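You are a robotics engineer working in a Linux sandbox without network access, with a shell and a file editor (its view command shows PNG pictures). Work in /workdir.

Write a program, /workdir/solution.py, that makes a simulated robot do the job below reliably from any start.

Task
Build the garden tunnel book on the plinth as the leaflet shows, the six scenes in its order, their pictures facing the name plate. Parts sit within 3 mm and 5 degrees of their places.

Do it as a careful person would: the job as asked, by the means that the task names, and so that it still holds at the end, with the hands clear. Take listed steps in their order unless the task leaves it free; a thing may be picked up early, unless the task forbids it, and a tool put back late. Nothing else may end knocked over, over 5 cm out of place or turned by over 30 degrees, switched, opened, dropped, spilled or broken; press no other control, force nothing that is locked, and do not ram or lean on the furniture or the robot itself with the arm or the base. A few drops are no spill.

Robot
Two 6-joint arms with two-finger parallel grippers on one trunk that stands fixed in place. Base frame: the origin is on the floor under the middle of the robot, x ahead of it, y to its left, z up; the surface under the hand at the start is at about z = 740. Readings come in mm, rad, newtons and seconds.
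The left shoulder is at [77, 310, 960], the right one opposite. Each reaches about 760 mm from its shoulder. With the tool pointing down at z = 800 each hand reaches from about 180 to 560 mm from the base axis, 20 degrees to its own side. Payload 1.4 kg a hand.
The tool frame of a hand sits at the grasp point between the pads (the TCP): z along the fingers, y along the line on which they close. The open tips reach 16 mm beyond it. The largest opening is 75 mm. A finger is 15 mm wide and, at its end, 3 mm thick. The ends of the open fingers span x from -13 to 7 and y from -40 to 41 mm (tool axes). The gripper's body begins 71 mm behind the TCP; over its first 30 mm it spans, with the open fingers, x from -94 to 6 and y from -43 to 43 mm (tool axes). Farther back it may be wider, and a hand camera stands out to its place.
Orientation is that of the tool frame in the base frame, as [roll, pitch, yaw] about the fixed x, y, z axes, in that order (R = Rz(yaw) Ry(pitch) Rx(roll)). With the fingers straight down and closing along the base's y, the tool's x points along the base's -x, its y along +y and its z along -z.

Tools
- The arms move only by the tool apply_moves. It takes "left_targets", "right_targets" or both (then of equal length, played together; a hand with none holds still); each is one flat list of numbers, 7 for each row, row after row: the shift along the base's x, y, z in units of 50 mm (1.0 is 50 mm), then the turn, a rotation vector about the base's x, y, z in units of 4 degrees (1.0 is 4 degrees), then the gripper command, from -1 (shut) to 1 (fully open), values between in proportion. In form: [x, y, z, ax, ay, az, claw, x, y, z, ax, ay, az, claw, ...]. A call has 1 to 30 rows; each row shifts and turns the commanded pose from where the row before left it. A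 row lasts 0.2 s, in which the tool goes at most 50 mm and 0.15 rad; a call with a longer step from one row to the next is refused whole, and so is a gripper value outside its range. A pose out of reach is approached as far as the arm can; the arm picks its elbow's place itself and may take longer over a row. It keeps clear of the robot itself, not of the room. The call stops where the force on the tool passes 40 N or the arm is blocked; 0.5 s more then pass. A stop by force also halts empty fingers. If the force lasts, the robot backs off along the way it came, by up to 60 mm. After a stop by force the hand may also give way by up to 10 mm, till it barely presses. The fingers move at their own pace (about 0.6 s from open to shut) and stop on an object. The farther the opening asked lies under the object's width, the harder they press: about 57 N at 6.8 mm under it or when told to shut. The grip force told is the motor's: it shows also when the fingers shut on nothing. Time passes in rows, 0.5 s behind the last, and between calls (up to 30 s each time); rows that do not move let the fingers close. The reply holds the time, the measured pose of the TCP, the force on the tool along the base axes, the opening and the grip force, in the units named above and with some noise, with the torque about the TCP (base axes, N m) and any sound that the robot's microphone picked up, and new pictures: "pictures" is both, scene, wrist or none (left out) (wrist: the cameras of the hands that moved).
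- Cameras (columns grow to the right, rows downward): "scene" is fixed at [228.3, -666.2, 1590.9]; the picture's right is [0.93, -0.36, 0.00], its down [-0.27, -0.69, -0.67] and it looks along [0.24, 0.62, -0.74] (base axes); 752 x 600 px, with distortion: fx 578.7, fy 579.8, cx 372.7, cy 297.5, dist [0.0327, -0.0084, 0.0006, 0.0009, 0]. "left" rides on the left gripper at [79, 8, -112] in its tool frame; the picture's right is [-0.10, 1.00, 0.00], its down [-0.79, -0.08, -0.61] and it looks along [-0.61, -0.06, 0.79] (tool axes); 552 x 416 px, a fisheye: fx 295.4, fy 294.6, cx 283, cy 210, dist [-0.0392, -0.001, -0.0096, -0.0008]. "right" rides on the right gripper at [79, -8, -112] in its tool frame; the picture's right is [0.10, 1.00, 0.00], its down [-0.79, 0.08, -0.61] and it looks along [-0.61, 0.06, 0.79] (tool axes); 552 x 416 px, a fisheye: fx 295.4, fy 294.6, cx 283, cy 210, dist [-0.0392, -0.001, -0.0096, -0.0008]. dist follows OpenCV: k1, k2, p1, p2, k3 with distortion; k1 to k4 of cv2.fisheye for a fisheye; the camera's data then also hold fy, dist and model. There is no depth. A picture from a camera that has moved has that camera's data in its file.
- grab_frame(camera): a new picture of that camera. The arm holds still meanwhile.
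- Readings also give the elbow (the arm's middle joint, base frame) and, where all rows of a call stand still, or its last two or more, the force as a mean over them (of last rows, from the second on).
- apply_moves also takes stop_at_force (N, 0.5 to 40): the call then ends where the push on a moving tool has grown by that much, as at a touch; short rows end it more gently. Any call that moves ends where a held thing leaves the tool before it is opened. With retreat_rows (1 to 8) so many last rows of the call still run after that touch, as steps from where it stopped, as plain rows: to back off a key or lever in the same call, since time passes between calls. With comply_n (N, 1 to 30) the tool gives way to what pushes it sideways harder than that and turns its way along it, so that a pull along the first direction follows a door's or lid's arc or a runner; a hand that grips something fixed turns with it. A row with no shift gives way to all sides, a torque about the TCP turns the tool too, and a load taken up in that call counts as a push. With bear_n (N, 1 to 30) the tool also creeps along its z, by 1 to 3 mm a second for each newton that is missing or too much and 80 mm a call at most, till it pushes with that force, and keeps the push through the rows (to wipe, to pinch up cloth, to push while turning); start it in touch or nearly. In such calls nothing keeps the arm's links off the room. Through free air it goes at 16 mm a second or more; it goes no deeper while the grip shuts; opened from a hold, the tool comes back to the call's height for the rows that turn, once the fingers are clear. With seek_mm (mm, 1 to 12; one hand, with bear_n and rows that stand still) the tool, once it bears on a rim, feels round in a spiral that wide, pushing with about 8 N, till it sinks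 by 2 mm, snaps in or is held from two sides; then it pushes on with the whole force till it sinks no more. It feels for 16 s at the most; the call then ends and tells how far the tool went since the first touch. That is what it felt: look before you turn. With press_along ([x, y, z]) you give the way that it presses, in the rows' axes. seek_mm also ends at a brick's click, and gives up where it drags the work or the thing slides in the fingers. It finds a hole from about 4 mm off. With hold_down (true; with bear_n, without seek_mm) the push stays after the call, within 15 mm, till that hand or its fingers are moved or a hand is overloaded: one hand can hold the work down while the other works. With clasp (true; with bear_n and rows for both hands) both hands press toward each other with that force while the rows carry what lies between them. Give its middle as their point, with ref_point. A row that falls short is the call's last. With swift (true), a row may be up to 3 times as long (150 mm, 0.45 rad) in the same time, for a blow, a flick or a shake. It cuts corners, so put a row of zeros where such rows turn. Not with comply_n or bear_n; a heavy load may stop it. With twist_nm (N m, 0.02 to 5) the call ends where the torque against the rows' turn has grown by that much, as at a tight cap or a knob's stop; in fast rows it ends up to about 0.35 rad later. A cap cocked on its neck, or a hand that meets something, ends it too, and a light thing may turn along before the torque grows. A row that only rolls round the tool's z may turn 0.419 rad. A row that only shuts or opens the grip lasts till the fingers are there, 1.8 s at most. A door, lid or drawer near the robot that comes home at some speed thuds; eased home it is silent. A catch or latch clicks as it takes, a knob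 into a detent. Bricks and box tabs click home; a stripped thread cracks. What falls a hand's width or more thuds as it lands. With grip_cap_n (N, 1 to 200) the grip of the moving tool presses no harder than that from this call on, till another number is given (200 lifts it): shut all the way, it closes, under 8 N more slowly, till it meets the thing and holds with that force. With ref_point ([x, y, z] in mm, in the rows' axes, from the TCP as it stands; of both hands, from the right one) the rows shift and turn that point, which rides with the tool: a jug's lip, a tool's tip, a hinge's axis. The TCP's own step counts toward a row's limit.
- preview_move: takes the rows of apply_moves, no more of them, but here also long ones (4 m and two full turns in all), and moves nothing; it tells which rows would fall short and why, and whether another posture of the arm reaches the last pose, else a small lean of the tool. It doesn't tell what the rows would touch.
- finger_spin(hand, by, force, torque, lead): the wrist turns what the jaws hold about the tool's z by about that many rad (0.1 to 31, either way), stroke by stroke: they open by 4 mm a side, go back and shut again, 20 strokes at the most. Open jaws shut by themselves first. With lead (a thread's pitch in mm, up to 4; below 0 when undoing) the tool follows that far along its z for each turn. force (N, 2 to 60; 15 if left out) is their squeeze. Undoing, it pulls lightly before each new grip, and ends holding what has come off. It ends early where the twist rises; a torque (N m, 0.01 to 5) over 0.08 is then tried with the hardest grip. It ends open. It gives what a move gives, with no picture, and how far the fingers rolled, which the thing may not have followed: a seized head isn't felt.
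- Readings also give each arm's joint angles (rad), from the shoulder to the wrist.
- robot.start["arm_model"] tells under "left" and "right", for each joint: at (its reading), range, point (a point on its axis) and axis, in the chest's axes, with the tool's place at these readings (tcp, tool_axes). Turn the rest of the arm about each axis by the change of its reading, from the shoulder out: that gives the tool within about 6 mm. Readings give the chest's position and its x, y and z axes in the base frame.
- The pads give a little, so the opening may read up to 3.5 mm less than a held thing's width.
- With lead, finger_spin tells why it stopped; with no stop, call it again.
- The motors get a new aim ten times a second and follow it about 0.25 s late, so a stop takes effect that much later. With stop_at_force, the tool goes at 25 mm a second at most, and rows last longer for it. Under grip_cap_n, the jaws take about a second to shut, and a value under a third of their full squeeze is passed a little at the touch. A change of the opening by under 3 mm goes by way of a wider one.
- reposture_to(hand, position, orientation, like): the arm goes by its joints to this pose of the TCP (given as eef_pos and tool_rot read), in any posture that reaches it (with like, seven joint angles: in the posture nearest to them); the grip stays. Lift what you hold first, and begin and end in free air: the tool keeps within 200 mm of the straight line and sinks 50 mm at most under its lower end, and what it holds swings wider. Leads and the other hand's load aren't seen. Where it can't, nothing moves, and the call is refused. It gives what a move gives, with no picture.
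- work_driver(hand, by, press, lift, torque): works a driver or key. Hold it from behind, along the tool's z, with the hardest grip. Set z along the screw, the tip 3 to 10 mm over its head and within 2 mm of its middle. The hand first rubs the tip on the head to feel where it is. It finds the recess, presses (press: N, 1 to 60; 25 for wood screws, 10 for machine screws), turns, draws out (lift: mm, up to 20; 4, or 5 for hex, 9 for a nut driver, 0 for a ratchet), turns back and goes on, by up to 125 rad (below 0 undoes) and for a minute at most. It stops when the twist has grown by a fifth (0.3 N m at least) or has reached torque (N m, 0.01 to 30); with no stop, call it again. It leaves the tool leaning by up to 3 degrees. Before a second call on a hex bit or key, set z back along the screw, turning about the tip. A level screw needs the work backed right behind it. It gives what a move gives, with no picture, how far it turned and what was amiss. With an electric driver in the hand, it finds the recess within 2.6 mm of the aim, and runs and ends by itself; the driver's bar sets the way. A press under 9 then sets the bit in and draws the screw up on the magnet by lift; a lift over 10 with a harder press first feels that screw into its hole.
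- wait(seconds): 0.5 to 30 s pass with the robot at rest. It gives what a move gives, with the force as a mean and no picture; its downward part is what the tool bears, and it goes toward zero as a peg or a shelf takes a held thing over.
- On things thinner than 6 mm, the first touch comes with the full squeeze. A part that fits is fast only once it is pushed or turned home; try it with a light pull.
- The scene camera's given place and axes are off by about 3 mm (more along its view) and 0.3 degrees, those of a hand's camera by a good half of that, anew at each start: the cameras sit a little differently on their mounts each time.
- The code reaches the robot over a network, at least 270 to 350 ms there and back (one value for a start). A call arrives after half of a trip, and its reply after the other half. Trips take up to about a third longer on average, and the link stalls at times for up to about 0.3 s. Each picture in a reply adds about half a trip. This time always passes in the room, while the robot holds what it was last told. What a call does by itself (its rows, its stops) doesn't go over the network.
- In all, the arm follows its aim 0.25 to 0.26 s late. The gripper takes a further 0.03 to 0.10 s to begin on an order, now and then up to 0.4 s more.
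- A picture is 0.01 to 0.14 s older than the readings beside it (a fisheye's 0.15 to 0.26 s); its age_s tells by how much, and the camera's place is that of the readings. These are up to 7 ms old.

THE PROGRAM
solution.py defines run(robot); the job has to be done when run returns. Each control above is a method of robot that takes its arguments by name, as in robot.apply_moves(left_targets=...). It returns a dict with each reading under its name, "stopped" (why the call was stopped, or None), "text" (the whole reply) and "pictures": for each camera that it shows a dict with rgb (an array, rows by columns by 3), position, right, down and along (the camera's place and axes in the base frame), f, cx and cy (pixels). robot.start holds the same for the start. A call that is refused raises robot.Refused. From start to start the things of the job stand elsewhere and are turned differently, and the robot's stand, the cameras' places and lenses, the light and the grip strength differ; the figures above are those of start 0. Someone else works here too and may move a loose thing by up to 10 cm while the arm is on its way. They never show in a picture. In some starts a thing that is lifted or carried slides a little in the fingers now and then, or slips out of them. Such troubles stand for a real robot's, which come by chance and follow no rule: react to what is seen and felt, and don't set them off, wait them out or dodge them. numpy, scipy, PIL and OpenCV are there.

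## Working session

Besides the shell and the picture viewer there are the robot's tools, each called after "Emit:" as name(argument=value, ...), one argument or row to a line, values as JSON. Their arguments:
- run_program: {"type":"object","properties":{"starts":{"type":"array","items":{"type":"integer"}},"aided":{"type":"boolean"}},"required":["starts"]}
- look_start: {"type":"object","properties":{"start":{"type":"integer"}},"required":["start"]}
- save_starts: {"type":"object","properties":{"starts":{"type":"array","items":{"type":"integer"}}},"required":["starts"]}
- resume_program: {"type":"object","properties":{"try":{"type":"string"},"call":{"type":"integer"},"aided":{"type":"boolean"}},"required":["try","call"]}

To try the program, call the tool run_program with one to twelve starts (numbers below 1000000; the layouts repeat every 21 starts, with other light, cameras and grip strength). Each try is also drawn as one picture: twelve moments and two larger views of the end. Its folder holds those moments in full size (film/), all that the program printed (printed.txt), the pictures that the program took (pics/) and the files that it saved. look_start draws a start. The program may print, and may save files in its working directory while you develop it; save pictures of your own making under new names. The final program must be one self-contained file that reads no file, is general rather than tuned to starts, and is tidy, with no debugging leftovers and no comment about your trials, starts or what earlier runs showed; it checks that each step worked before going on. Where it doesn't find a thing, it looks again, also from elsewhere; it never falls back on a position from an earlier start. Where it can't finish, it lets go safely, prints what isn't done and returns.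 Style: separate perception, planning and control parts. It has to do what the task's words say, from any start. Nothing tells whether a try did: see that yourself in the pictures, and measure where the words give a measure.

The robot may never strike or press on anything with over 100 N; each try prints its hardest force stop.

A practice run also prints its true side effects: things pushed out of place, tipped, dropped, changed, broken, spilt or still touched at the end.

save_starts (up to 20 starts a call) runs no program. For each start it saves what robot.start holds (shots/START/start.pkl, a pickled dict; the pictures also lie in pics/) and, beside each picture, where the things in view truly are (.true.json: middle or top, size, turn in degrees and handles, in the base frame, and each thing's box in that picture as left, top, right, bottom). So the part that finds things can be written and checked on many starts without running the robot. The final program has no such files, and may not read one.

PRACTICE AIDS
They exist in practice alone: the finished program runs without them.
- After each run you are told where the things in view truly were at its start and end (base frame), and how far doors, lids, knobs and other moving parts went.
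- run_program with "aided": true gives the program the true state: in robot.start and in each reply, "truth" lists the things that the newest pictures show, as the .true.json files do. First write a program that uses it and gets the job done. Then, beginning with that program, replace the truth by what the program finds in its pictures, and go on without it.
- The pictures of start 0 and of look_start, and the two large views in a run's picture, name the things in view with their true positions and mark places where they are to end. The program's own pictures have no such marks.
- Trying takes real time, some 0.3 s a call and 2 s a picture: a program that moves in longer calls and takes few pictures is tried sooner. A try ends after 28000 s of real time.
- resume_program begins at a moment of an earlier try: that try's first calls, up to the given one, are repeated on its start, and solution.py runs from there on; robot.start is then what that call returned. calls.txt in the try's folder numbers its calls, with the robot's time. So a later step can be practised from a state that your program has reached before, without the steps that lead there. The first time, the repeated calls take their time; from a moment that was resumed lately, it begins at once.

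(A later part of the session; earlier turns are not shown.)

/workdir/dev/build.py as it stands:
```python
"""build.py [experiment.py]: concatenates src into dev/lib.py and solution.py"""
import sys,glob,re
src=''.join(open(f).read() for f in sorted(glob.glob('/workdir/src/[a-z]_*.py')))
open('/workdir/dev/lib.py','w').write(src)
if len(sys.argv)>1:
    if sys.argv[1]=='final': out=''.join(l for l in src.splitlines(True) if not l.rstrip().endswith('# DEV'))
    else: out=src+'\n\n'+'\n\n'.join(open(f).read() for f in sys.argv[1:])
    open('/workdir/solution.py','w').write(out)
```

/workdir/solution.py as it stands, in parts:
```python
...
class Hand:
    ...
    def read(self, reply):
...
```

Emit:
run_program(
  starts=[102,108,116,87,96,129],
)

```text
start 102: the program ran to its end; ended at 140 s after 52 calls; force stops 0; side effects: none; picture: runs/042_start102/film.png
truly, at the start (base frame, mm): weighted plinth middle [491.0, -69.0, 753.0], turned 10.0 degrees; grooved wall middle [560.0, 333.0, 799.0], turned -98.0 degrees; grooved wall middle [552.0, 278.0, 799.0], turned -98.0 degrees; blue sky scene middle [603.0, 153.0, 786.0], turned -98.0 degrees; yellow cottage scene middle [516.0, 166.0, 786.0], turned -98.0 degrees; green fence scene middle [472.0, 172.0, 786.0], turned -98.0 degrees; purple vine scene middle [510.0, -246.0, 786.0], turned -89.0 degrees; pink blossom scene middle [559.0, 160.0, 786.0], turned -98.0 degrees; cream arch scene middle [576.0, -244.0, 786.0], turned -89.0 degrees; pergola roof middle [471.0, -445.0, 760.0], turned 140.0 degrees; gold crest middle [626.0, -373.0, 772.0], turned -89.0 degrees; board for walls and scenes middle [545.0, 232.0, 751.0], turned -98.0 degrees; board for roof and scenes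 middle [558.0, -316.0, 750.0], turned -89.0 degrees
truly, at the end (base frame, mm): weighted plinth middle [333.0, -11.0, 753.0], turned -46.0 degrees; grooved wall middle [560.0, 333.0, 799.0], turned -98.0 degrees; grooved wall middle [552.0, 278.0, 799.0], turned -98.0 degrees; blue sky scene middle [603.0, 153.0, 786.0], turned -98.0 degrees; yellow cottage scene middle [516.0, 166.0, 786.0], turned -98.0 degrees; green fence scene middle [472.0, 172.0, 786.0], turned -98.0 degrees; purple vine scene middle [517.0, -245.0, 786.0], turned -89.0 degrees; pink blossom scene middle [559.0, 160.0, 786.0], turned -98.0 degrees; cream arch scene middle [576.0, -244.0, 786.0], turned -89.0 degrees; pergola roof middle [471.0, -445.0, 760.0], turned 140.0 degrees; gold crest middle [625.0, -373.0, 772.0], turned -89.0 degrees; board for roof and scenes middle [558.0, -316.0, 750.0], turned -89.0 degrees; board for walls and scenes middle [545.0, 232.0, 751.0], turned -98.0 degrees
[1/13] INJECT far [618. -75.  -3.]

start 108: the program ran to its end; ended at 108 s after 48 calls; force stops 0; side effects: none; picture: runs/042_start108/film.png
truly, at the start (base frame, mm): weighted plinth middle [546.0, -31.0, 753.0], turned 95.0 degrees; grooved wall middle [536.0, 365.0, 799.0], turned -95.0 degrees; grooved wall middle [532.0, 310.0, 799.0], turned -95.0 degrees; blue sky scene middle [590.0, 188.0, 786.0], turned -95.0 degrees; yellow cottage scene middle [503.0, 195.0, 786.0], turned -95.0 degrees; green fence scene middle [459.0, 199.0, 786.0], turned -95.0 degrees; purple vine scene middle [484.0, -198.0, 786.0], turned -90.0 degrees; pink blossom scene middle [546.0, 192.0, 786.0], turned -95.0 degrees; cream arch scene middle [550.0, -198.0, 786.0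], turned -90.0 degrees; pergola roof middle [512.0, -375.0, 760.0], turned 83.0 degrees; gold crest middle [596.0, -328.0, 772.0], turned -90.0 degrees; board for walls and scenes middle [528.0, 264.0, 751.0], turned -95.0 degrees; board for roof and scenes middle [530.0, -270.0, 750.0], turned -90.0 degrees
truly, at the end (base frame, mm): weighted plinth middle [343.0, -10.0, 753.0], turned 129.0 degrees; grooved wall middle [536.0, 365.0, 799.0], turned -95.0 degrees; grooved wall middle [532.0, 310.0, 799.0], turned -95.0 degrees; blue sky scene middle [590.0, 188.0, 786.0], turned -95.0 degrees; yellow cottage scene middle [503.0, 195.0, 786.0], turned -95.0 degrees; green fence scene middle [459.0, 199.0, 786.0], turned -95.0 degrees; purple vine scene middle [484.0, -198.0, 786.0], turned -90.0 degrees; pink blossom scene middle [546.0, 192.0, 786.0], turned -95.0 degrees; cream arch scene middle [550.0, -198.0, 786.0], turned -90.0 degrees; pergola roof middle [512.0, -375.0, 760.0], turned 83.0 degrees; gold crest middle [596.0, -328.0, 772.0], turned -90.0 degrees; board for roof and scenes middle [530.0, -270.0, 750.0], turned -90.0 degrees; board for walls and scenes middle [528.0, 264.0, 751.0], turned -95.0 degrees
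[1/13] INJECT far [610. -16. 121.]

start 116: the program ran to its end; ended at 140 s after 47 calls; force stops 0; side effects: none; picture: runs/042_start116/film.png
truly, at the start (base frame, mm): weighted plinth middle [513.0, 73.0, 753.0], turned 79.0 degrees; grooved wall middle [538.0, 420.0, 799.0], turned -91.0 degrees; grooved wall middle [537.0, 365.0, 799.0], turned -91.0 degrees; blue sky scene middle [604.0, 247.0, 786.0], turned -91.0 degrees; yellow cottage scene middle [516.0, 248.0, 786.0], turned -91.0 degrees; green fence scene middle [472.0, 249.0, 786.0], turned -91.0 degrees; purple vine scene middle [512.0, -137.0, 786.0], turned -97.0 degrees; pink blossom scene middle [560.0, 248.0, 786.0], turned -91.0 degrees; cream arch scene middle [578.0, -145.0, 786.0], turned -97.0 degrees; pergola roof middle [431.0, -133.0, 757.0], turned 91.0 degrees; gold crest middle [608.0, -280.0, 772.0], turned -97.0 degrees; board for roof and scenes middle [550.0, -214.0, 750.0], turned -97.0 degrees; board for walls and scenes middle [537.0, 318.0, 751.0], turned -91.0 degrees
truly, at the end (base frame, mm): weighted plinth middle [317.0, 21.0, 753.0], turned 133.0 degrees; grooved wall middle [538.0, 420.0, 799.0], turned -91.0 degrees; grooved wall middle [537.0, 365.0, 799.0], turned -91.0 degrees; blue sky scene middle [604.0, 247.0, 786.0], turned -91.0 degrees; yellow cottage scene middle [516.0, 248.0, 786.0], turned -91.0 degrees; green fence scene middle [472.0, 249.0, 786.0], turned -91.0 degrees; purple vine scene middle [512.0, -137.0, 786.0], turned -97.0 degrees; pink blossom scene middle [560.0, 248.0, 786.0], turned -91.0 degrees; cream arch scene middle [578.0, -145.0, 786.0], turned -97.0 degrees; pergola roof middle [431.0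, -133.0, 757.0], turned 91.0 degrees; gold crest middle [608.0, -280.0, 772.0], turned -97.0 degrees; board for roof and scenes middle [550.0, -214.0, 750.0], turned -97.0 degrees; board for walls and scenes middle [537.0, 318.0, 751.0], turned -91.0 degrees
[1/13] INJECT far [608.  43.  64.]

start 87: the program ran to its end; ended at 125 s after 52 calls; force stops 0; side effects: none; picture: runs/042_start87/film.png
truly, at the start (base frame, mm): weighted plinth middle [546.0, -31.0, 753.0], turned 95.0 degrees; grooved wall middle [536.0, 365.0, 799.0], turned -95.0 degrees; grooved wall middle [532.0, 310.0, 799.0], turned -95.0 degrees; blue sky scene middle [590.0, 188.0, 786.0], turned -95.0 degrees; yellow cottage scene middle [503.0, 195.0, 786.0], turned -95.0 degrees; green fence scene middle [459.0, 199.0, 786.0], turned -95.0 degrees; purple vine scene middle [484.0, -198.0, 786.0], turned -90.0 degrees; pink blossom scene middle [546.0, 192.0, 786.0], turned -95.0 degrees; cream arch scene middle [550.0, -198.0, 786.0], turned -90.0 degrees; pergola roof middle [512.0, -375.0, 760.0], turned 83.0 degrees; gold crest middle [596.0, -328.0, 772.0], turned -90.0 degrees; board for roof and scenes middle [530.0, -270.0, 750.0], turned -90.0 degrees; board for walls and scenes middle [528.0, 264.0, 751.0], turned -95.0 degrees
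truly, at the end (base frame, mm): weighted plinth middle [356.0, -1.0, 753.0], turned 129.0 degrees; grooved wall middle [536.0, 365.0, 799.0], turned -95.0 degrees; grooved wall middle [532.0, 310.0, 799.0], turned -95.0 degrees; blue sky scene middle [590.0, 188.0, 786.0], turned -95.0 degrees; yellow cottage scene middle [503.0, 195.0, 786.0], turned -95.0 degrees; green fence scene middle [459.0, 199.0, 786.0], turned -95.0 degrees; purple vine scene middle [485.0, -199.0, 786.0], turned -91.0 degrees; pink blossom scene middle [546.0, 192.0, 786.0], turned -95.0 degrees; cream arch scene middle [551.0, -200.0, 786.0], turned -91.0 degrees; pergola roof middle [512.0, -376.0, 760.0], turned 83.0 degrees; gold crest middle [596.0, -330.0, 772.0], turned -91.0 degrees; board for roof and scenes middle [531.0, -272.0, 750.0], turned -91.0 degrees; board for walls and scenes middle [528.0, 264.0, 751.0], turned -95.0 degrees
[1/13] INJECT far [612. -53.  83.]
[1/29] the plinth is not where it was left

start 96: the program ran to its end; ended at 146 s after 51 calls; force stops 0; side effects: none; picture: runs/042_start96/film.png
truly, at the start (base frame, mm): weighted plinth middle [487.0, 52.0, 753.0], turned 15.0 degrees; grooved wall middle [545.0, 427.0, 799.0], turned -91.0 degrees; grooved wall middle [544.0, 372.0, 799.0], turned -91.0 degrees; blue sky scene middle [610.0, 254.0, 786.0], turned -91.0 degrees; yellow cottage scene middle [522.0, 256.0, 786.0], turned -91.0 degrees; green fence scene middle [478.0, 256.0, 786.0], turned -91.0 degrees; purple vine scene middle [499.0, -164.0, 786.0], turned -85.0 degrees; pink blossom scene middle [566.0, 255.0, 786.0], turned -91.0 degrees; cream arch scene middle [565.0, -159.0, 786.0], turned -85.0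 degrees; pergola roof middle [428.0, -313.0, 757.0], turned 179.0 degrees; gold crest middle [622.0, -284.0, 772.0], turned -85.0 degrees; board for roof and scenes middle [551.0, -232.0, 750.0], turned -85.0 degrees; board for walls and scenes middle [543.0, 325.0, 751.0], turned -91.0 degrees
truly, at the end (base frame, mm): weighted plinth middle [326.0, 9.0, 753.0], turned -47.0 degrees; grooved wall middle [545.0, 427.0, 799.0], turned -91.0 degrees; grooved wall middle [544.0, 372.0, 799.0], turned -91.0 degrees; blue sky scene middle [610.0, 254.0, 786.0], turned -91.0 degrees; yellow cottage scene middle [522.0, 256.0, 786.0], turned -91.0 degrees; green fence scene middle [478.0, 256.0, 786.0], turned -91.0 degrees; purple vine scene middle [499.0, -164.0, 786.0], turned -85.0 degrees; pink blossom scene middle [566.0, 255.0, 786.0], turned -91.0 degrees; cream arch scene middle [565.0, -159.0, 786.0], turned -85.0 degrees; pergola roof middle [428.0, -313.0, 757.0], turned 179.0 degrees; gold crest middle [622.0, -284.0, 772.0], turned -85.0 degrees; board for roof and scenes middle [551.0, -232.0, 750.0], turned -85.0 degrees; board for walls and scenes middle [543.0, 325.0, 751.0], turned -91.0 degrees
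[1/13] INJECT far [615.  12.   7.]
[1/32] the plinth has been moved

start 129: the program ran to its end; ended at 109 s after 46 calls; force stops 0; side effects: none; picture: runs/042_start129/film.png
truly, at the start (base frame, mm): weighted plinth middle [546.0, -31.0, 753.0], turned 95.0 degrees; grooved wall middle [536.0, 365.0, 799.0], turned -95.0 degrees; grooved wall middle [532.0, 310.0, 799.0], turned -95.0 degrees; blue sky scene middle [590.0, 188.0, 786.0], turned -95.0 degrees; yellow cottage scene middle [503.0, 195.0, 786.0], turned -95.0 degrees; green fence scene middle [459.0, 199.0, 786.0], turned -95.0 degrees; purple vine scene middle [484.0, -198.0, 786.0], turned -90.0 degrees; pink blossom scene middle [546.0, 192.0, 786.0], turned -95.0 degrees; cream arch scene middle [550.0, -198.0, 786.0], turned -90.0 degrees; pergola roof middle [512.0, -375.0, 760.0], turned 83.0 degrees; gold crest middle [596.0, -328.0, 772.0], turned -90.0 degrees; board for roof and scenes middle [530.0, -270.0, 750.0], turned -90.0 degrees; board for walls and scenes middle [528.0, 264.0, 751.0], turned -95.0 degrees
truly, at the end (base frame, mm): weighted plinth middle [324.0, -4.0, 753.0], turned 130.0 degrees; grooved wall middle [536.0, 365.0, 799.0], turned -95.0 degrees; grooved wall middle [532.0, 310.0, 799.0], turned -95.0 degrees; blue sky scene middle [590.0, 188.0, 786.0], turned -95.0 degrees; yellow cottage scene middle [503.0, 195.0, 786.0], turned -95.0 degrees; green fence scene middle [459.0, 199.0, 786.0], turned -95.0 degrees; purple vine scene middle [484.0, -198.0, 786.0], turned -90.0 degrees; pink blossom scene middle [546.0, 192.0, 786.0], turned -95.0 degrees; cream arch scene middle [550.0, -198.0, 786.0], turned -90.0 degrees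; pergola roof middle [512.0, -375.0, 760.0], turned 83.0 degrees; gold crest middle [596.0, -328.0, 772.0], turned -90.0 degrees; board for roof and scenes middle [530.0, -270.0, 750.0], turned -90.0 degrees; board for walls and scenes middle [528.0, 264.0, 751.0], turned -95.0 degrees
[1/13] INJECT far [605.   0.  94.]
```

```bash
cd /workdir && python dev/build.py final && python dev/unused.py; awk 'length>118' solution.py | wc -l; wc -l solution.py; grep -n "DEV\|note(\|remark(\|open(\|pickle\|truth" solution.py; cp solution.py dev/final_c.py; rm -rf dev/src_v8; cp -r src dev/src_v8; python -c "import ast;ast.parse(open('solution.py').read())"
```

```text
unused: [('run', 1860)]
visible_edges 398 {'z'}
undefined: {'contextlib'}
0
1867 solution.py
```

Emit:
run_program(
  starts=[173],
)

```text
start 173: the program ran to its end; ended at 680 s after 380 calls; force stops 0; side effects: none; picture: runs/043_start173/film.png
truly, at the start (base frame, mm): weighted plinth middle [456.0, 110.0, 753.0], turned -162.0 degrees; grooved wall middle [536.0, 461.0, 799.0], turned -94.0 degrees; grooved wall middle [532.0, 406.0, 799.0], turned -94.0 degrees; blue sky scene middle [593.0, 285.0, 786.0], turned -94.0 degrees; yellow cottage scene middle [505.0, 291.0, 786.0], turned -94.0 degrees; green fence scene middle [461.0, 294.0, 786.0], turned -94.0 degrees; purple vine scene middle [506.0, -111.0, 786.0], turned -88.0 degrees; pink blossom scene middle [549.0, 288.0, 786.0], turned -94.0 degrees; cream arch scene middle [572.0, -108.0, 786.0], turned -88.0 degrees; pergola roof middle [433.0, -275.0, 758.0], turned 35.0 degrees; gold crest middle [623.0, -236.0, 772.0], turned -88.0 degrees; board for walls and scenes middle [529.0, 359.0, 751.0],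 turned -94.0 degrees; board for roof and scenes middle [555.0, -181.0, 750.0], turned -88.0 degrees
truly, at the end (base frame, mm): weighted plinth middle [322.0, 4.0, 753.0], turned 132.0 degrees; grooved wall middle [290.0, 41.0, 802.0], turned -48.0 degrees; grooved wall middle [355.0, -33.0, 802.0], turned 132.0 degrees; blue sky scene middle [292.0, -23.0, 803.0], turned 132.0 degrees; yellow cottage scene middle [304.0, -12.0, 803.0], turned 131.0 degrees; green fence scene middle [316.0, -1.0, 803.0], turned 131.0 degrees; purple vine scene middle [329.0, 10.0, 803.0], turned 131.0 degrees; pink blossom scene middle [340.0, 21.0, 803.0], turned 131.0 degrees; cream arch scene middle [352.0, 31.0, 803.0], turned 131.0 degrees; pergola roof middle [322.0, 4.0, 853.0], turned 132.0 degrees; gold crest middle [321.0, 5.0, 871.0], turned 132.0 degrees; board for walls and scenes middle [529.0, 359.0, 751.0], turned -94.0 degrees; board for roof and scenes middle [553.0, -182.0, 750.0], turned -88.0 degrees
```

```bash
cd /workdir && grep -n "contextlib" solution.py; cat dev/unused.py; ls runs/043_start173; cat runs/043_start173/printed.txt
```

```text
7:import contextlib
1488:        with contextlib.suppress(Trouble):   # the hand is not meant to get there
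import ast,collections,re
src=open('/workdir/solution.py').read(); t=ast.parse(src)
loads=collections.Counter(); defs={}
for n in ast.walk(t):
    if isinstance(n,ast.Name):
        if isinstance(n.ctx,ast.Load): loads[n.id]+=1
    elif isinstance(n,ast.Attribute):
        if isinstance(n.ctx,ast.Load): loads[n.attr]+=1
        else: defs.setdefault(n.attr,n.lineno)
    elif isinstance(n,(ast.FunctionDef,ast.ClassDef)): defs.setdefault(n.name,n.lineno)
for scope in [t]+[n for n in ast.walk(t) if isinstance(n,ast.ClassDef)]:
    for s in scope.body:
        if isinstance(s,(ast.Assign,ast.AnnAssign)):
            for x in ast.walk(s):
                if isinstance(x,ast.Name) and isinstance(x.ctx,ast.Store): defs.setdefault(x.id,x.lineno)
print('unused:',[(k,v) for k,v in defs.items() if not loads[k] and not k.startswith('__')])
for f in ast.walk(t):
    if isinstance(f,ast.FunctionDef):
        st={x.id for x in ast.walk(f) if isinstance(x,ast.Name) and isinstance(x.ctx,ast.Store)}|{a.arg for a in f.args.args}
        ld={x.id for x in ast.walk(f) if isinstance(x,ast.Name) and isinstance(x.ctx,ast.Load)}
        u=st-ld-{'_','self'}
        if u: print(f.name,f.lineno,u)
import builtins
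alld=set(defs)|set(dir(builtins))|{'np','cv2','functools','itertools','dataclasses','ConvexHull','Rotation'}
for f in ast.walk(t):
    if isinstance(f,(ast.FunctionDef,ast.Lambda)):
        alld|={a.arg for a in f.args.args+f.args.kwonlyargs}|{a.arg for a in (f.args.vararg,f.args.kwarg) if a}
    if isinstance(f,ast.Name) and isinstance(f.ctx,ast.Store): alld.add(f.id)
    if isinstance(f,ast.ExceptHandler) and f.name: alld.add(f.name)
print('undefined:',{x.id for x in ast.walk(t) if isinstance(x,ast.Name)}-alld)
for c in re.findall(r'(\w+)=\(\d+, \d+, \d+\)',src[src.index('COLOURS = '):src.index('WALLS = ')]):
    if src.count('"%s"'%c)==0: print('colour unused',c)
calls.txt
film
film.png
pics
printed.txt
solution.py
```

View /workdir/runs/043_start173/film.png

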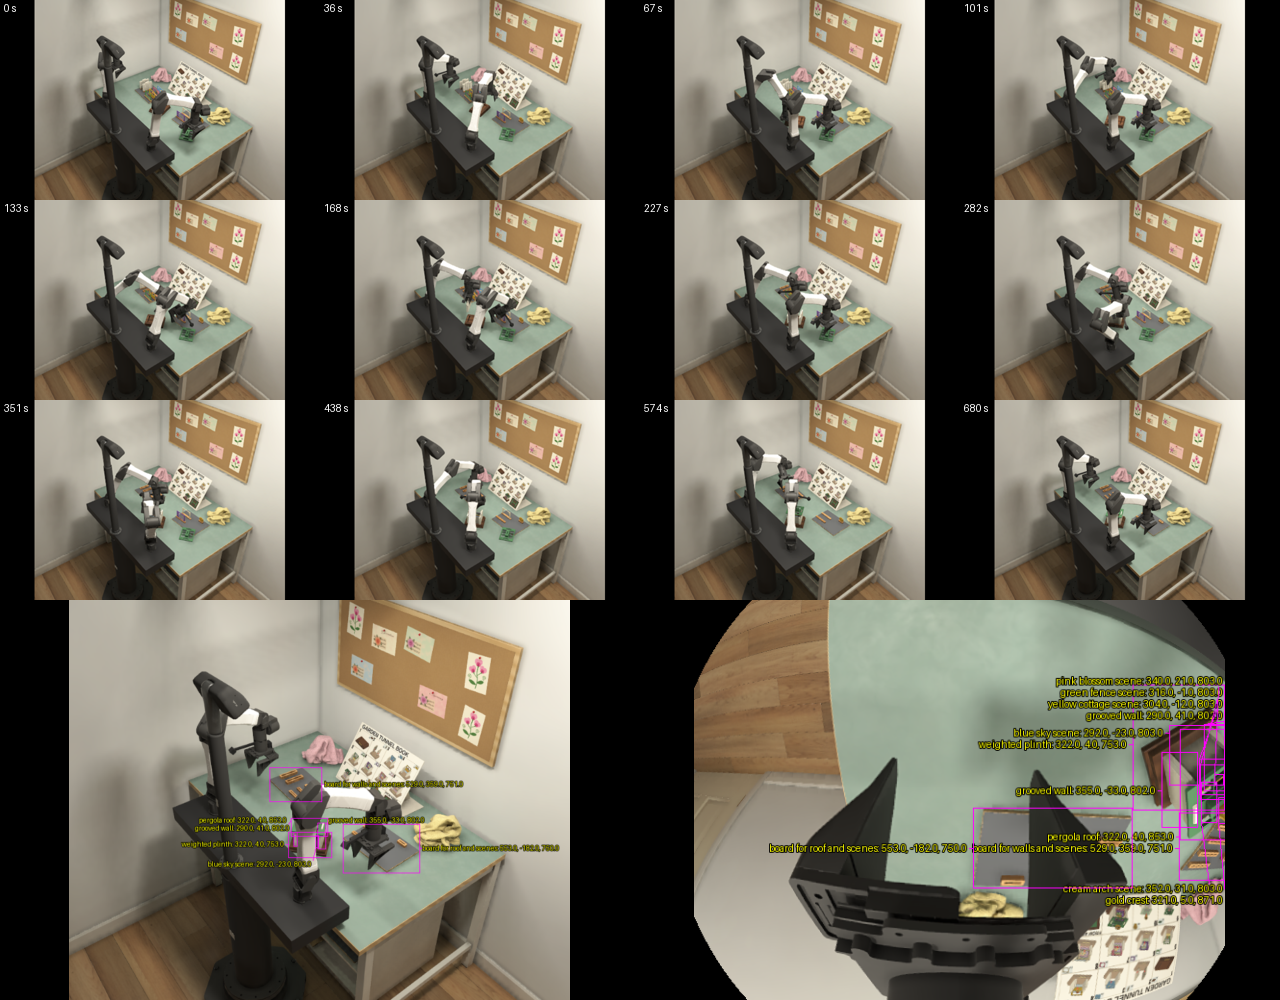

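Emit:
run_program(
  starts=[174,175,176,177,178,179,180,181,182,183,184,185],
)

```text
start 174: the program ran to its end; ended at 679 s after 367 calls; force stops 0; side effects: none; picture: runs/044_start174/film.png
truly, at the start (base frame, mm): weighted plinth middle [493.0, 85.0, 753.0], turned -9.0 degrees; grooved wall middle [525.0, 428.0, 799.0], turned -90.0 degrees; grooved wall middle [525.0, 373.0, 799.0], turned -90.0 degrees; blue sky scene middle [594.0, 257.0, 786.0], turned -90.0 degrees; yellow cottage scene middle [506.0, 256.0, 786.0], turned -90.0 degrees; green fence scene middle [462.0, 256.0, 786.0], turned -90.0 degrees; purple vine scene middle [492.0, -136.0, 786.0], turned -87.0 degrees; pink blossom scene middle [550.0, 256.0, 786.0], turned -90.0 degrees; cream arch scene middle [558.0, -133.0, 786.0], turned -87.0 degrees; pergola roof middle [455.0, -338.0, 760.0], turned -57.0 degrees; gold crest middle [610.0, -260.0, 772.0], turned -87.0 degrees; board for walls and scenes middle [525.0, 326.0, 751.0], turned -90.0 degrees; board for roof and scenes middle [542.0, -206.0, 750.0], turned -87.0 degrees
truly, at the end (base frame, mm): weighted plinth middle [322.0, 6.0, 753.0], turned -48.0 degrees; grooved wall middle [355.0, -30.0, 802.0], turned 132.0 degrees; grooved wall middle [289.0, 43.0, 802.0], turned -48.0 degrees; blue sky scene middle [352.0, 32.0, 803.0], turned -47.0 degrees; yellow cottage scene middle [339.0, 23.0, 803.0], turned -48.0 degrees; green fence scene middle [328.0, 11.0, 803.0], turned -48.0 degrees; purple vine scene middle [316.0, 1.0, 803.0], turned -48.0 degrees; pink blossom scene middle [305.0, -10.0, 803.0], turned -48.0 degrees; cream arch scene middle [293.0, -20.0, 803.0], turned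 -48.0 degrees; pergola roof middle [322.0, 7.0, 853.0], turned 132.0 degrees; gold crest middle [322.0, 8.0, 871.0], turned -48.0 degrees; board for walls and scenes middle [525.0, 326.0, 751.0], turned -90.0 degrees; board for roof and scenes middle [541.0, -206.0, 750.0], turned -87.0 degrees

start 175: the program ran to its end; ended at 694 s after 365 calls; force stops 0; side effects: none; picture: runs/044_start175/film.png
truly, at the start (base frame, mm): weighted plinth middle [371.0, 36.0, 753.0], turned -5.0 degrees; grooved wall middle [525.0, 399.0, 799.0], turned -90.0 degrees; grooved wall middle [524.0, 344.0, 799.0], turned -90.0 degrees; blue sky scene middle [592.0, 227.0, 786.0], turned -90.0 degrees; yellow cottage scene middle [504.0, 228.0, 786.0], turned -90.0 degrees; green fence scene middle [460.0, 228.0, 786.0], turned -90.0 degrees; purple vine scene middle [475.0, -143.0, 786.0], turned -79.0 degrees; pink blossom scene middle [548.0, 227.0, 786.0], turned -90.0 degrees; cream arch scene middle [540.0, -130.0, 786.0], turned -79.0 degrees; pergola roof middle [515.0, -296.0, 760.0], turned 66.0 degrees; gold crest middle [611.0, -249.0, 772.0], turned -79.0 degrees; board for walls and scenes middle [524.0, 297.0, 751.0], turned -90.0 degrees; board for roof and scenes middle [535.0, -205.0, 750.0], turned -79.0 degrees
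truly, at the end (base frame, mm): weighted plinth middle [323.0, 7.0, 753.0], turned -48.0 degrees; grooved wall middle [356.0, -29.0, 802.0], turned 132.0 degrees; grooved wall middle [289.0, 44.0, 802.0], turned -48.0 degrees; blue sky scene middle [353.0, 34.0, 803.0], turned -48.0 degrees; yellow cottage scene middle [340.0, 23.0, 803.0], turned -48.0 degrees; green fence scene middle [328.0, 12.0, 803.0], turned -48.0 degrees; purple vine scene middle [317.0, 2.0, 803.0], turned -48.0 degrees; pink blossom scene middle [305.0, -9.0, 803.0], turned -48.0 degrees; cream arch scene middle [293.0, -19.0, 803.0], turned -48.0 degrees; pergola roof middle [323.0, 7.0, 853.0], turned -48.0 degrees; gold crest middle [323.0, 6.0, 871.0], turned -48.0 degrees; board for walls and scenes middle [524.0, 297.0, 751.0], turned -90.0 degrees; board for roof and scenes middle [534.0, -205.0, 750.0], turned -79.0 degrees

start 176: the program ran to its end; ended at 670 s after 363 calls; force stops 0; side effects: none; picture: runs/044_start176/film.png
truly, at the start (base frame, mm): weighted plinth middle [430.0, 38.0, 753.0], turned 7.0 degrees; grooved wall middle [556.0, 414.0, 799.0], turned -105.0 degrees; grooved wall middle [542.0, 361.0, 799.0], turned -105.0 degrees; blue sky scene middle [578.0, 231.0, 786.0], turned -105.0 degrees; yellow cottage scene middle [493.0, 253.0, 786.0], turned -105.0 degrees; green fence scene middle [451.0, 264.0, 786.0], turned -105.0 degrees; purple vine scene middle [515.0, -140.0, 786.0], turned -92.0 degrees; pink blossom scene middle [536.0, 242.0, 786.0], turned -105.0 degrees; cream arch scene middle [581.0, -142.0, 786.0], turned -92.0 degrees; pergola roof middle [432.0, -308.0, 757.0], turned -104.0 degrees; gold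 crest middle [623.0, -274.0, 772.0], turned -92.0 degrees; board for walls and scenes middle [530.0, 316.0, 751.0], turned -105.0 degrees
truly, at the end (base frame, mm): weighted plinth middle [323.0, 3.0, 753.0], turned -49.0 degrees; grooved wall middle [356.0, -34.0, 802.0], turned 131.0 degrees; grooved wall middle [290.0, 41.0, 802.0], turned -49.0 degrees; blue sky scene middle [354.0, 29.0, 803.0], turned -49.0 degrees; yellow cottage scene middle [341.0, 19.0, 803.0], turned -49.0 degrees; green fence scene middle [329.0, 8.0, 803.0], turned -49.0 degrees; purple vine scene middle [318.0, -2.0, 803.0], turned -49.0 degrees; pink blossom scene middle [305.0, -13.0, 803.0], turned -49.0 degrees; cream arch scene middle [294.0, -23.0, 803.0], turned -49.0 degrees; pergola roof middle [323.0, 3.0, 853.0], turned 131.0 degrees; gold crest middle [324.0, 4.0, 871.0], turned -49.0 degrees; board for walls and scenes middle [530.0, 316.0, 751.0], turned -105.0 degrees; board for roof and scenes middle [559.0, -214.0, 750.0], turned -92.0 degrees

start 177: the program ran to its end; ended at 714 s after 382 calls; force stops 0; side effects: none; picture: runs/044_start177/film.png
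truly, at the start (base frame, mm): weighted plinth middle [414.0, 76.0, 753.0], turned -31.0 degrees; grooved wall middle [551.0, 424.0, 799.0], turned -94.0 degrees; grooved wall middle [547.0, 369.0, 799.0], turned -94.0 degrees; blue sky scene middle [608.0, 249.0, 786.0], turned -94.0 degrees; yellow cottage scene middle [520.0, 254.0, 786.0], turned -94.0 degrees; green fence scene middle [476.0, 257.0, 786.0], turned -94.0 degrees; purple vine scene middle [467.0, -159.0, 786.0], turned -75.0 degrees; pink blossom scene middle [564.0, 251.0, 786.0], turned -94.0 degrees; cream arch scene middle [530.0, -141.0, 786.0], turned -75.0 degrees; pergola roof middle [506.0, -369.0, 759.0], turned -102.0 degrees; gold crest middle [610.0, -254.0, 772.0], turned -75.0 degrees; board for roof and scenes middle [531.0, -216.0, 750.0], turned -75.0 degrees; board for walls and scenes middle [544.0, 323.0, 751.0], turned -94.0 degrees
truly, at the end (base frame, mm): weighted plinth middle [327.0, -1.0, 753.0], turned -48.0 degrees; grooved wall middle [360.0, -37.0, 802.0], turned 132.0 degrees; grooved wall middle [294.0, 36.0, 802.0], turned -48.0 degrees; blue sky scene middle [356.0, 26.0, 803.0], turned -48.0 degrees; yellow cottage scene middle [345.0, 16.0, 803.0], turned -48.0 degrees; green fence scene middle [332.0, 5.0, 803.0], turned -48.0 degrees; purple vine scene middle [321.0, -5.0, 803.0], turned -48.0 degrees; pink blossom scene middle [310.0, -17.0, 803.0], turned -48.0 degrees; cream arch scene middle [297.0, -28.0, 803.0], turned -48.0 degrees; pergola roof middle [327.0, -1.0, 853.0], turned 132.0 degrees; gold crest middle [328.0, -1.0, 871.0], turned -48.0 degrees; board for walls and scenes middle [544.0, 323.0, 751.0], turned -94.0 degrees; board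 for roof and scenes middle [531.0, -216.0, 750.0], turned -75.0 degrees

start 178: the program ran to its end; ended at 726 s after 387 calls; force stops 0; side effects: none; picture: runs/044_start178/film.png
truly, at the start (base frame, mm): weighted plinth middle [428.0, 11.0, 753.0], turned -93.0 degrees; grooved wall middle [536.0, 380.0, 799.0], turned -89.0 degrees; grooved wall middle [536.0, 325.0, 799.0], turned -89.0 degrees; blue sky scene middle [606.0, 210.0, 786.0], turned -89.0 degrees; yellow cottage scene middle [518.0, 209.0, 786.0], turned -89.0 degrees; green fence scene middle [474.0, 208.0, 786.0], turned -89.0 degrees; purple vine scene middle [484.0, -198.0, 786.0], turned -90.0 degrees; pink blossom scene middle [562.0, 209.0, 786.0], turned -89.0 degrees; cream arch scene middle [550.0, -198.0, 786.0], turned -90.0 degrees; pergola roof middle [393.0, -217.0, 756.0], turned -84.0 degrees; gold crest middle [596.0, -328.0, 772.0], turned -90.0 degrees; board for walls and scenes middle [537.0, 279.0, 751.0], turned -89.0 degrees; board for roof and scenes middle [530.0, -270.0, 750.0], turned -90.0 degrees
truly, at the end (base frame, mm): weighted plinth middle [325.0, 5.0, 753.0], turned -47.0 degrees; grooved wall middle [359.0, -31.0, 802.0], turned 132.0 degrees; grooved wall middle [292.0, 42.0, 802.0], turned -47.0 degrees; blue sky scene middle [355.0, 32.0, 803.0], turned -47.0 degrees; yellow cottage scene middle [343.0, 22.0, 803.0], turned -47.0 degrees; green fence scene middle [330.0, 11.0, 803.0], turned -47.0 degrees; purple vine scene middle [320.0, 0.0, 803.0], turned -47.0 degrees; pink blossom scene middle [307.0, -10.0, 803.0], turned -47.0 degrees; cream arch scene middle [297.0, -22.0, 803.0], turned -47.0 degrees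; pergola roof middle [325.0, 6.0, 853.0], turned 133.0 degrees; gold crest middle [325.0, 6.0, 871.0], turned -47.0 degrees; board for roof and scenes middle [530.0, -270.0, 750.0], turned -90.0 degrees; board for walls and scenes middle [537.0, 279.0, 751.0], turned -89.0 degrees

start 179: the program ran to its end; ended at 735 s after 387 calls; force stops 0; side effects: none; picture: runs/044_start179/film.png
truly, at the start (base frame, mm): weighted plinth middle [513.0, 73.0, 753.0], turned 79.0 degrees; grooved wall middle [538.0, 420.0, 799.0], turned -91.0 degrees; grooved wall middle [537.0, 365.0, 799.0], turned -91.0 degrees; blue sky scene middle [604.0, 247.0, 786.0], turned -91.0 degrees; yellow cottage scene middle [516.0, 248.0, 786.0], turned -91.0 degrees; green fence scene middle [472.0, 249.0, 786.0], turned -91.0 degrees; purple vine scene middle [512.0, -137.0, 786.0], turned -97.0 degrees; pink blossom scene middle [560.0, 248.0, 786.0], turned -91.0 degrees; cream arch scene middle [578.0, -145.0, 786.0], turned -97.0 degrees; pergola roof middle [431.0, -133.0, 757.0], turned 91.0 degrees; gold crest middle [608.0, -280.0, 772.0], turned -97.0 degrees; board for walls and scenes middle [537.0, 318.0, 751.0], turned -91.0 degrees; board for roof and scenes middle [550.0, -214.0, 750.0], turned -97.0 degrees
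truly, at the end (base frame, mm): weighted plinth middle [314.0, 25.0, 753.0], turned 132.0 degrees; grooved wall middle [281.0, 62.0, 802.0], turned -48.0 degrees; grooved wall middle [347.0, -11.0, 802.0], turned 132.0 degrees; blue sky scene middle [283.0, -1.0, 803.0], turned 132.0 degrees; yellow cottage scene middle [297.0, 9.0, 803.0], turned 132.0 degrees; green fence scene middle [308.0, 20.0, 803.0], turned 132.0 degrees; purple vine scene middle [320.0, 31.0, 803.0], turned 132.0 degrees; pink blossom scene middle [331.0, 42.0, 803.0], turned 132.0 degrees; cream arch scene middle [343.0, 52.0, 803.0], turned 132.0 degrees; pergola roof middle [314.0, 26.0, 853.0], turned 132.0 degrees; gold crest middle [314.0, 26.0, 871.0], turned 132.0 degrees; board for walls and scenes middle [536.0, 318.0, 751.0], turned -91.0 degrees; board for roof and scenes middle [550.0, -214.0, 750.0], turned -97.0 degrees

start 180: the program ran to its end; ended at 690 s after 379 calls; force stops 0; side effects: none; picture: runs/044_start180/film.png
truly, at the start (base frame, mm): weighted plinth middle [487.0, 52.0, 753.0], turned 15.0 degrees; grooved wall middle [545.0, 427.0, 799.0], turned -91.0 degrees; grooved wall middle [544.0, 372.0, 799.0], turned -91.0 degrees; blue sky scene middle [611.0, 254.0, 786.0], turned -91.0 degrees; yellow cottage scene middle [523.0, 256.0, 786.0], turned -91.0 degrees; green fence scene middle [479.0, 256.0, 786.0], turned -91.0 degrees; purple vine scene middle [499.0, -164.0, 786.0], turned -85.0 degrees; pink blossom scene middle [567.0, 255.0, 786.0], turned -91.0 degrees; cream arch scene middle [565.0, -159.0, 786.0], turned -85.0 degrees; pergola roof middle [428.0, -313.0, 757.0], turned 179.0 degrees; gold crest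 middle [622.0, -285.0, 772.0], turned -85.0 degrees; board for walls and scenes middle [543.0, 325.0, 751.0], turned -91.0 degrees; board for roof and scenes middle [551.0, -232.0, 750.0], turned -85.0 degrees
truly, at the end (base frame, mm): weighted plinth middle [321.0, 8.0, 753.0], turned -48.0 degrees; grooved wall middle [354.0, -29.0, 802.0], turned 132.0 degrees; grooved wall middle [288.0, 45.0, 802.0], turned -48.0 degrees; blue sky scene middle [350.0, 34.0, 803.0], turned -48.0 degrees; yellow cottage scene middle [339.0, 23.0, 803.0], turned -48.0 degrees; green fence scene middle [327.0, 13.0, 803.0], turned -49.0 degrees; purple vine scene middle [315.0, 2.0, 803.0], turned -48.0 degrees; pink blossom scene middle [303.0, -9.0, 803.0], turned -48.0 degrees; cream arch scene middle [291.0, -19.0, 803.0], turned -48.0 degrees; pergola roof middle [320.0, 8.0, 853.0], turned 132.0 degrees; gold crest middle [320.0, 8.0, 871.0], turned -48.0 degrees; board for walls and scenes middle [543.0, 325.0, 751.0], turned -91.0 degrees; board for roof and scenes middle [550.0, -233.0, 750.0], turned -85.0 degrees

start 181: the program ran to its end; ended at 691 s after 372 calls; force stops 0; side effects: none; picture: runs/044_start181/film.png
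truly, at the start (base frame, mm): weighted plinth middle [354.0, 28.0, 753.0], turned 129.0 degrees; grooved wall middle [533.0, 438.0, 799.0], turned -96.0 degrees; grooved wall middle [527.0, 383.0, 799.0], turned -96.0 degrees; blue sky scene middle [583.0, 260.0, 786.0], turned -96.0 degrees; yellow cottage scene middle [496.0, 269.0, 786.0], turned -96.0 degrees; green fence scene middle [452.0, 274.0, 786.0], turned -96.0 degrees; purple vine scene middle [484.0, -168.0, 786.0], turned -83.0 degrees; pink blossom scene middle [539.0, 265.0, 786.0], turned -96.0 degrees; cream arch scene middle [550.0, -160.0, 786.0], turned -83.0 degrees; pergola roof middle [468.0, -357.0, 760.0], turned -150.0 degrees; gold crest middle [611.0, -284.0, 772.0], turned -83.0 degrees; board for walls and scenes middle [522.0, 337.0, 751.0], turned -96.0 degrees; board for roof and scenes middle [539.0, -234.0, 750.0], turned -83.0 degrees
truly, at the end (base frame, mm): weighted plinth middle [332.0, 2.0, 753.0], turned 129.0 degrees; grooved wall middle [301.0, 40.0, 802.0], turned -51.0 degrees; grooved wall middle [364.0, -37.0, 802.0], turned 129.0 degrees; blue sky scene middle [302.0, -24.0, 803.0], turned 129.0 degrees; yellow cottage scene middle [314.0, -13.0, 803.0], turned 129.0 degrees; green fence scene middle [326.0, -4.0, 803.0], turned 129.0 degrees; purple vine scene middle [339.0, 7.0, 803.0], turned 129.0 degrees; pink blossom scene middle [351.0, 17.0, 803.0], turned 129.0 degrees; cream arch scene middle [364.0, 27.0, 803.0], turned 129.0 degrees; pergola roof middle [333.0, 2.0, 853.0], turned -51.0 degrees; gold crest middle [333.0, 2.0, 871.0], turned 129.0 degrees; board for walls and scenes middle [522.0, 337.0, 751.0], turned -96.0 degrees; board for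 roof and scenes middle [538.0, -234.0, 750.0], turned -84.0 degrees

start 182: the program ran to its end; ended at 743 s after 400 calls; force stops 0; side effects: none; picture: runs/044_start182/film.png
truly, at the start (base frame, mm): weighted plinth middle [497.0, 103.0, 753.0], turned 43.0 degrees; grooved wall middle [523.0, 481.0, 799.0], turned -89.0 degrees; grooved wall middle [524.0, 426.0, 799.0], turned -89.0 degrees; blue sky scene middle [594.0, 311.0, 786.0], turned -89.0 degrees; yellow cottage scene middle [506.0, 310.0, 786.0], turned -89.0 degrees; green fence scene middle [462.0, 309.0, 786.0], turned -89.0 degrees; purple vine scene middle [478.0, -103.0, 786.0], turned -84.0 degrees; pink blossom scene middle [550.0, 310.0, 786.0], turned -89.0 degrees; cream arch scene middle [544.0, -96.0, 786.0], turned -84.0 degrees; pergola roof middle [495.0, -281.0, 760.0], turned 112.0 degrees; gold crest middle [603.0, -221.0, 772.0], turned -84.0 degrees; board for walls and scenes middle [524.0, 380.0, 751.0], turned -89.0 degrees; board for roof and scenes middle [532.0, -170.0, 750.0], turned -84.0 degrees
truly, at the end (base frame, mm): weighted plinth middle [323.0, 18.0, 753.0], turned -47.0 degrees; grooved wall middle [357.0, -18.0, 802.0], turned 133.0 degrees; grooved wall middle [289.0, 54.0, 802.0], turned -47.0 degrees; blue sky scene middle [352.0, 46.0, 803.0], turned -47.0 degrees; yellow cottage scene middle [340.0, 34.0, 803.0], turned -47.0 degrees; green fence scene middle [328.0, 24.0, 803.0], turned -47.0 degrees; purple vine scene middle [317.0, 13.0, 803.0], turned -47.0 degrees; pink blossom scene middle [305.0, 2.0, 803.0], turned -47.0 degrees; cream arch scene middle [294.0, -9.0, 803.0], turned -47.0 degrees; pergola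 roof middle [323.0, 18.0, 853.0], turned -47.0 degrees; gold crest middle [324.0, 17.0, 871.0], turned -48.0 degrees; board for walls and scenes middle [524.0, 380.0, 751.0], turned -89.0 degrees; board for roof and scenes middle [532.0, -170.0, 750.0], turned -84.0 degrees

start 183: the program ran to its end; ended at 739 s after 405 calls; force stops 0; side effects: none; picture: runs/044_start183/film.png
truly, at the start (base frame, mm): weighted plinth middle [350.0, 97.0, 753.0], turned 113.0 degrees; grooved wall middle [552.0, 486.0, 799.0], turned -104.0 degrees; grooved wall middle [538.0, 433.0, 799.0], turned -104.0 degrees; blue sky scene middle [575.0, 303.0, 786.0], turned -104.0 degrees; yellow cottage scene middle [490.0, 325.0, 786.0], turned -104.0 degrees; green fence scene middle [447.0, 336.0, 786.0], turned -104.0 degrees; purple vine scene middle [499.0, -100.0, 786.0], turned -84.0 degrees; pink blossom scene middle [533.0, 314.0, 786.0], turned -104.0 degrees; cream arch scene middle [564.0, -94.0, 786.0], turned -84.0 degrees; pergola roof middle [471.0, -263.0, 760.0], turned -168.0 degrees; gold crest middle [624.0, -218.0, 772.0], turned -84.0 degrees; board for walls and scenes middle [527.0, 388.0, 751.0], turned -104.0 degrees
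truly, at the end (base frame, mm): weighted plinth middle [324.0, 7.0, 753.0], turned 132.0 degrees; grooved wall middle [291.0, 44.0, 802.0], turned -48.0 degrees; grooved wall middle [357.0, -30.0, 802.0], turned 132.0 degrees; blue sky scene middle [295.0, -21.0, 803.0], turned 132.0 degrees; yellow cottage scene middle [306.0, -10.0, 803.0], turned 132.0 degrees; green fence scene middle [318.0, 2.0, 803.0], turned 132.0 degrees; purple vine scene middle [330.0, 12.0, 803.0], turned 131.0 degrees; pink blossom scene middle [342.0, 24.0, 803.0], turned 132.0 degrees; cream arch scene middle [354.0, 33.0, 803.0], turned 132.0 degrees; pergola roof middle [324.0, 6.0, 853.0], turned -48.0 degrees; gold crest middle [324.0, 6.0, 871.0], turned 131.0 degrees; board for walls and scenes middle [527.0, 388.0, 751.0], turned -104.0 degrees; board for roof and scenes middle [548.0, -169.0, 750.0], turned -85.0 degrees
the second wall has not gone in

start 184: the program ran to its end; ended at 722 s after 391 calls; force stops 0; side effects: none; picture: runs/044_start184/film.png
truly, at the start (base frame, mm): weighted plinth middle [387.0, -35.0, 753.0], turned 120.0 degrees; grooved wall middle [538.0, 321.0, 799.0], turned -93.0 degrees; grooved wall middle [535.0, 266.0, 799.0], turned -93.0 degrees; blue sky scene middle [597.0, 146.0, 786.0], turned -93.0 degrees; yellow cottage scene middle [510.0, 150.0, 786.0], turned -93.0 degrees; green fence scene middle [466.0, 153.0, 786.0], turned -93.0 degrees; purple vine scene middle [493.0, -235.0, 786.0], turned -92.0 degrees; pink blossom scene middle [553.0, 148.0, 786.0], turned -93.0 degrees; cream arch scene middle [559.0, -236.0, 786.0], turned -92.0 degrees; pergola roof middle [418.0, -384.0, 758.0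], turned -148.0 degrees; gold crest middle [602.0, -368.0, 772.0], turned -92.0 degrees; board for roof and scenes middle [537.0, -308.0, 750.0], turned -92.0 degrees; board for walls and scenes middle [533.0, 219.0, 751.0], turned -93.0 degrees
truly, at the end (base frame, mm): weighted plinth middle [322.0, -3.0, 753.0], turned 130.0 degrees; grooved wall middle [290.0, 35.0, 802.0], turned -50.0 degrees; grooved wall middle [354.0, -41.0, 802.0], turned 130.0 degrees; blue sky scene middle [292.0, -29.0, 803.0], turned 130.0 degrees; yellow cottage scene middle [305.0, -19.0, 803.0], turned 130.0 degrees; green fence scene middle [317.0, -9.0, 803.0], turned 130.0 degrees; purple vine scene middle [328.0, 2.0, 803.0], turned 130.0 degrees; pink blossom scene middle [341.0, 13.0, 803.0], turned 130.0 degrees; cream arch scene middle [353.0, 23.0, 803.0], turned 130.0 degrees; pergola roof middle [322.0, -3.0, 853.0], turned -50.0 degrees; gold crest middle [322.0, -4.0, 871.0], turned 130.0 degrees; board for roof and scenes middle [537.0, -308.0, 750.0], turned -92.0 degrees; board for walls and scenes middle [533.0, 219.0, 751.0], turned -93.0 degrees

start 185: the program ran to its end; ended at 726 s after 378 calls; force stops 0; side effects: none; picture: runs/044_start185/film.png
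truly, at the start (base frame, mm): weighted plinth middle [427.0, -78.0, 753.0], turned 155.0 degrees; grooved wall middle [569.0, 329.0, 799.0], turned -110.0 degrees; grooved wall middle [550.0, 277.0, 799.0], turned -110.0 degrees; blue sky scene middle [574.0, 145.0, 786.0], turned -110.0 degrees; yellow cottage scene middle [491.0, 175.0, 786.0], turned -110.0 degrees; green fence scene middle [450.0, 190.0, 786.0], turned -110.0 degrees; purple vine scene middle [487.0, -254.0, 786.0], turned -86.0 degrees; pink blossom scene middle [532.0, 160.0, 786.0], turned -110.0 degrees; cream arch scene middle [553.0, -249.0, 786.0], turned -86.0 degrees; pergola roof middle [421.0, -357.0, 757.0], turned -83.0 degrees; gold crest middle [609.0, -375.0, 772.0], turned -86.0 degrees; board for walls and scenes middle [534.0, 234.0, 751.0], turned -110.0 degrees; board for roof and scenes middle [539.0, -322.0, 750.0], turned -86.0 degrees
truly, at the end (base frame, mm): weighted plinth middle [321.0, 4.0, 753.0], turned 131.0 degrees; grooved wall middle [288.0, 41.0, 802.0], turned -49.0 degrees; grooved wall middle [353.0, -33.0, 802.0], turned 131.0 degrees; blue sky scene middle [291.0, -24.0, 803.0], turned 131.0 degrees; yellow cottage scene middle [302.0, -12.0, 803.0], turned 131.0 degrees; green fence scene middle [315.0, -2.0, 803.0], turned 131.0 degrees; purple vine scene middle [327.0, 9.0, 803.0], turned 131.0 degrees; pink blossom scene middle [338.0, 20.0, 803.0], turned 131.0 degrees; cream arch scene middle [350.0, 30.0, 803.0], turned 131.0 degrees; pergola roof middle [321.0, 4.0, 853.0], turned -49.0 degrees; gold crest middle [321.0, 4.0, 871.0], turned 131.0 degrees; board for roof and scenes middle [539.0, -322.0, 750.0], turned -86.0 degrees;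 board for walls and scenes middle [534.0, 234.0, 751.0], turned -110.0 degrees
the right hand has not got to its place
```

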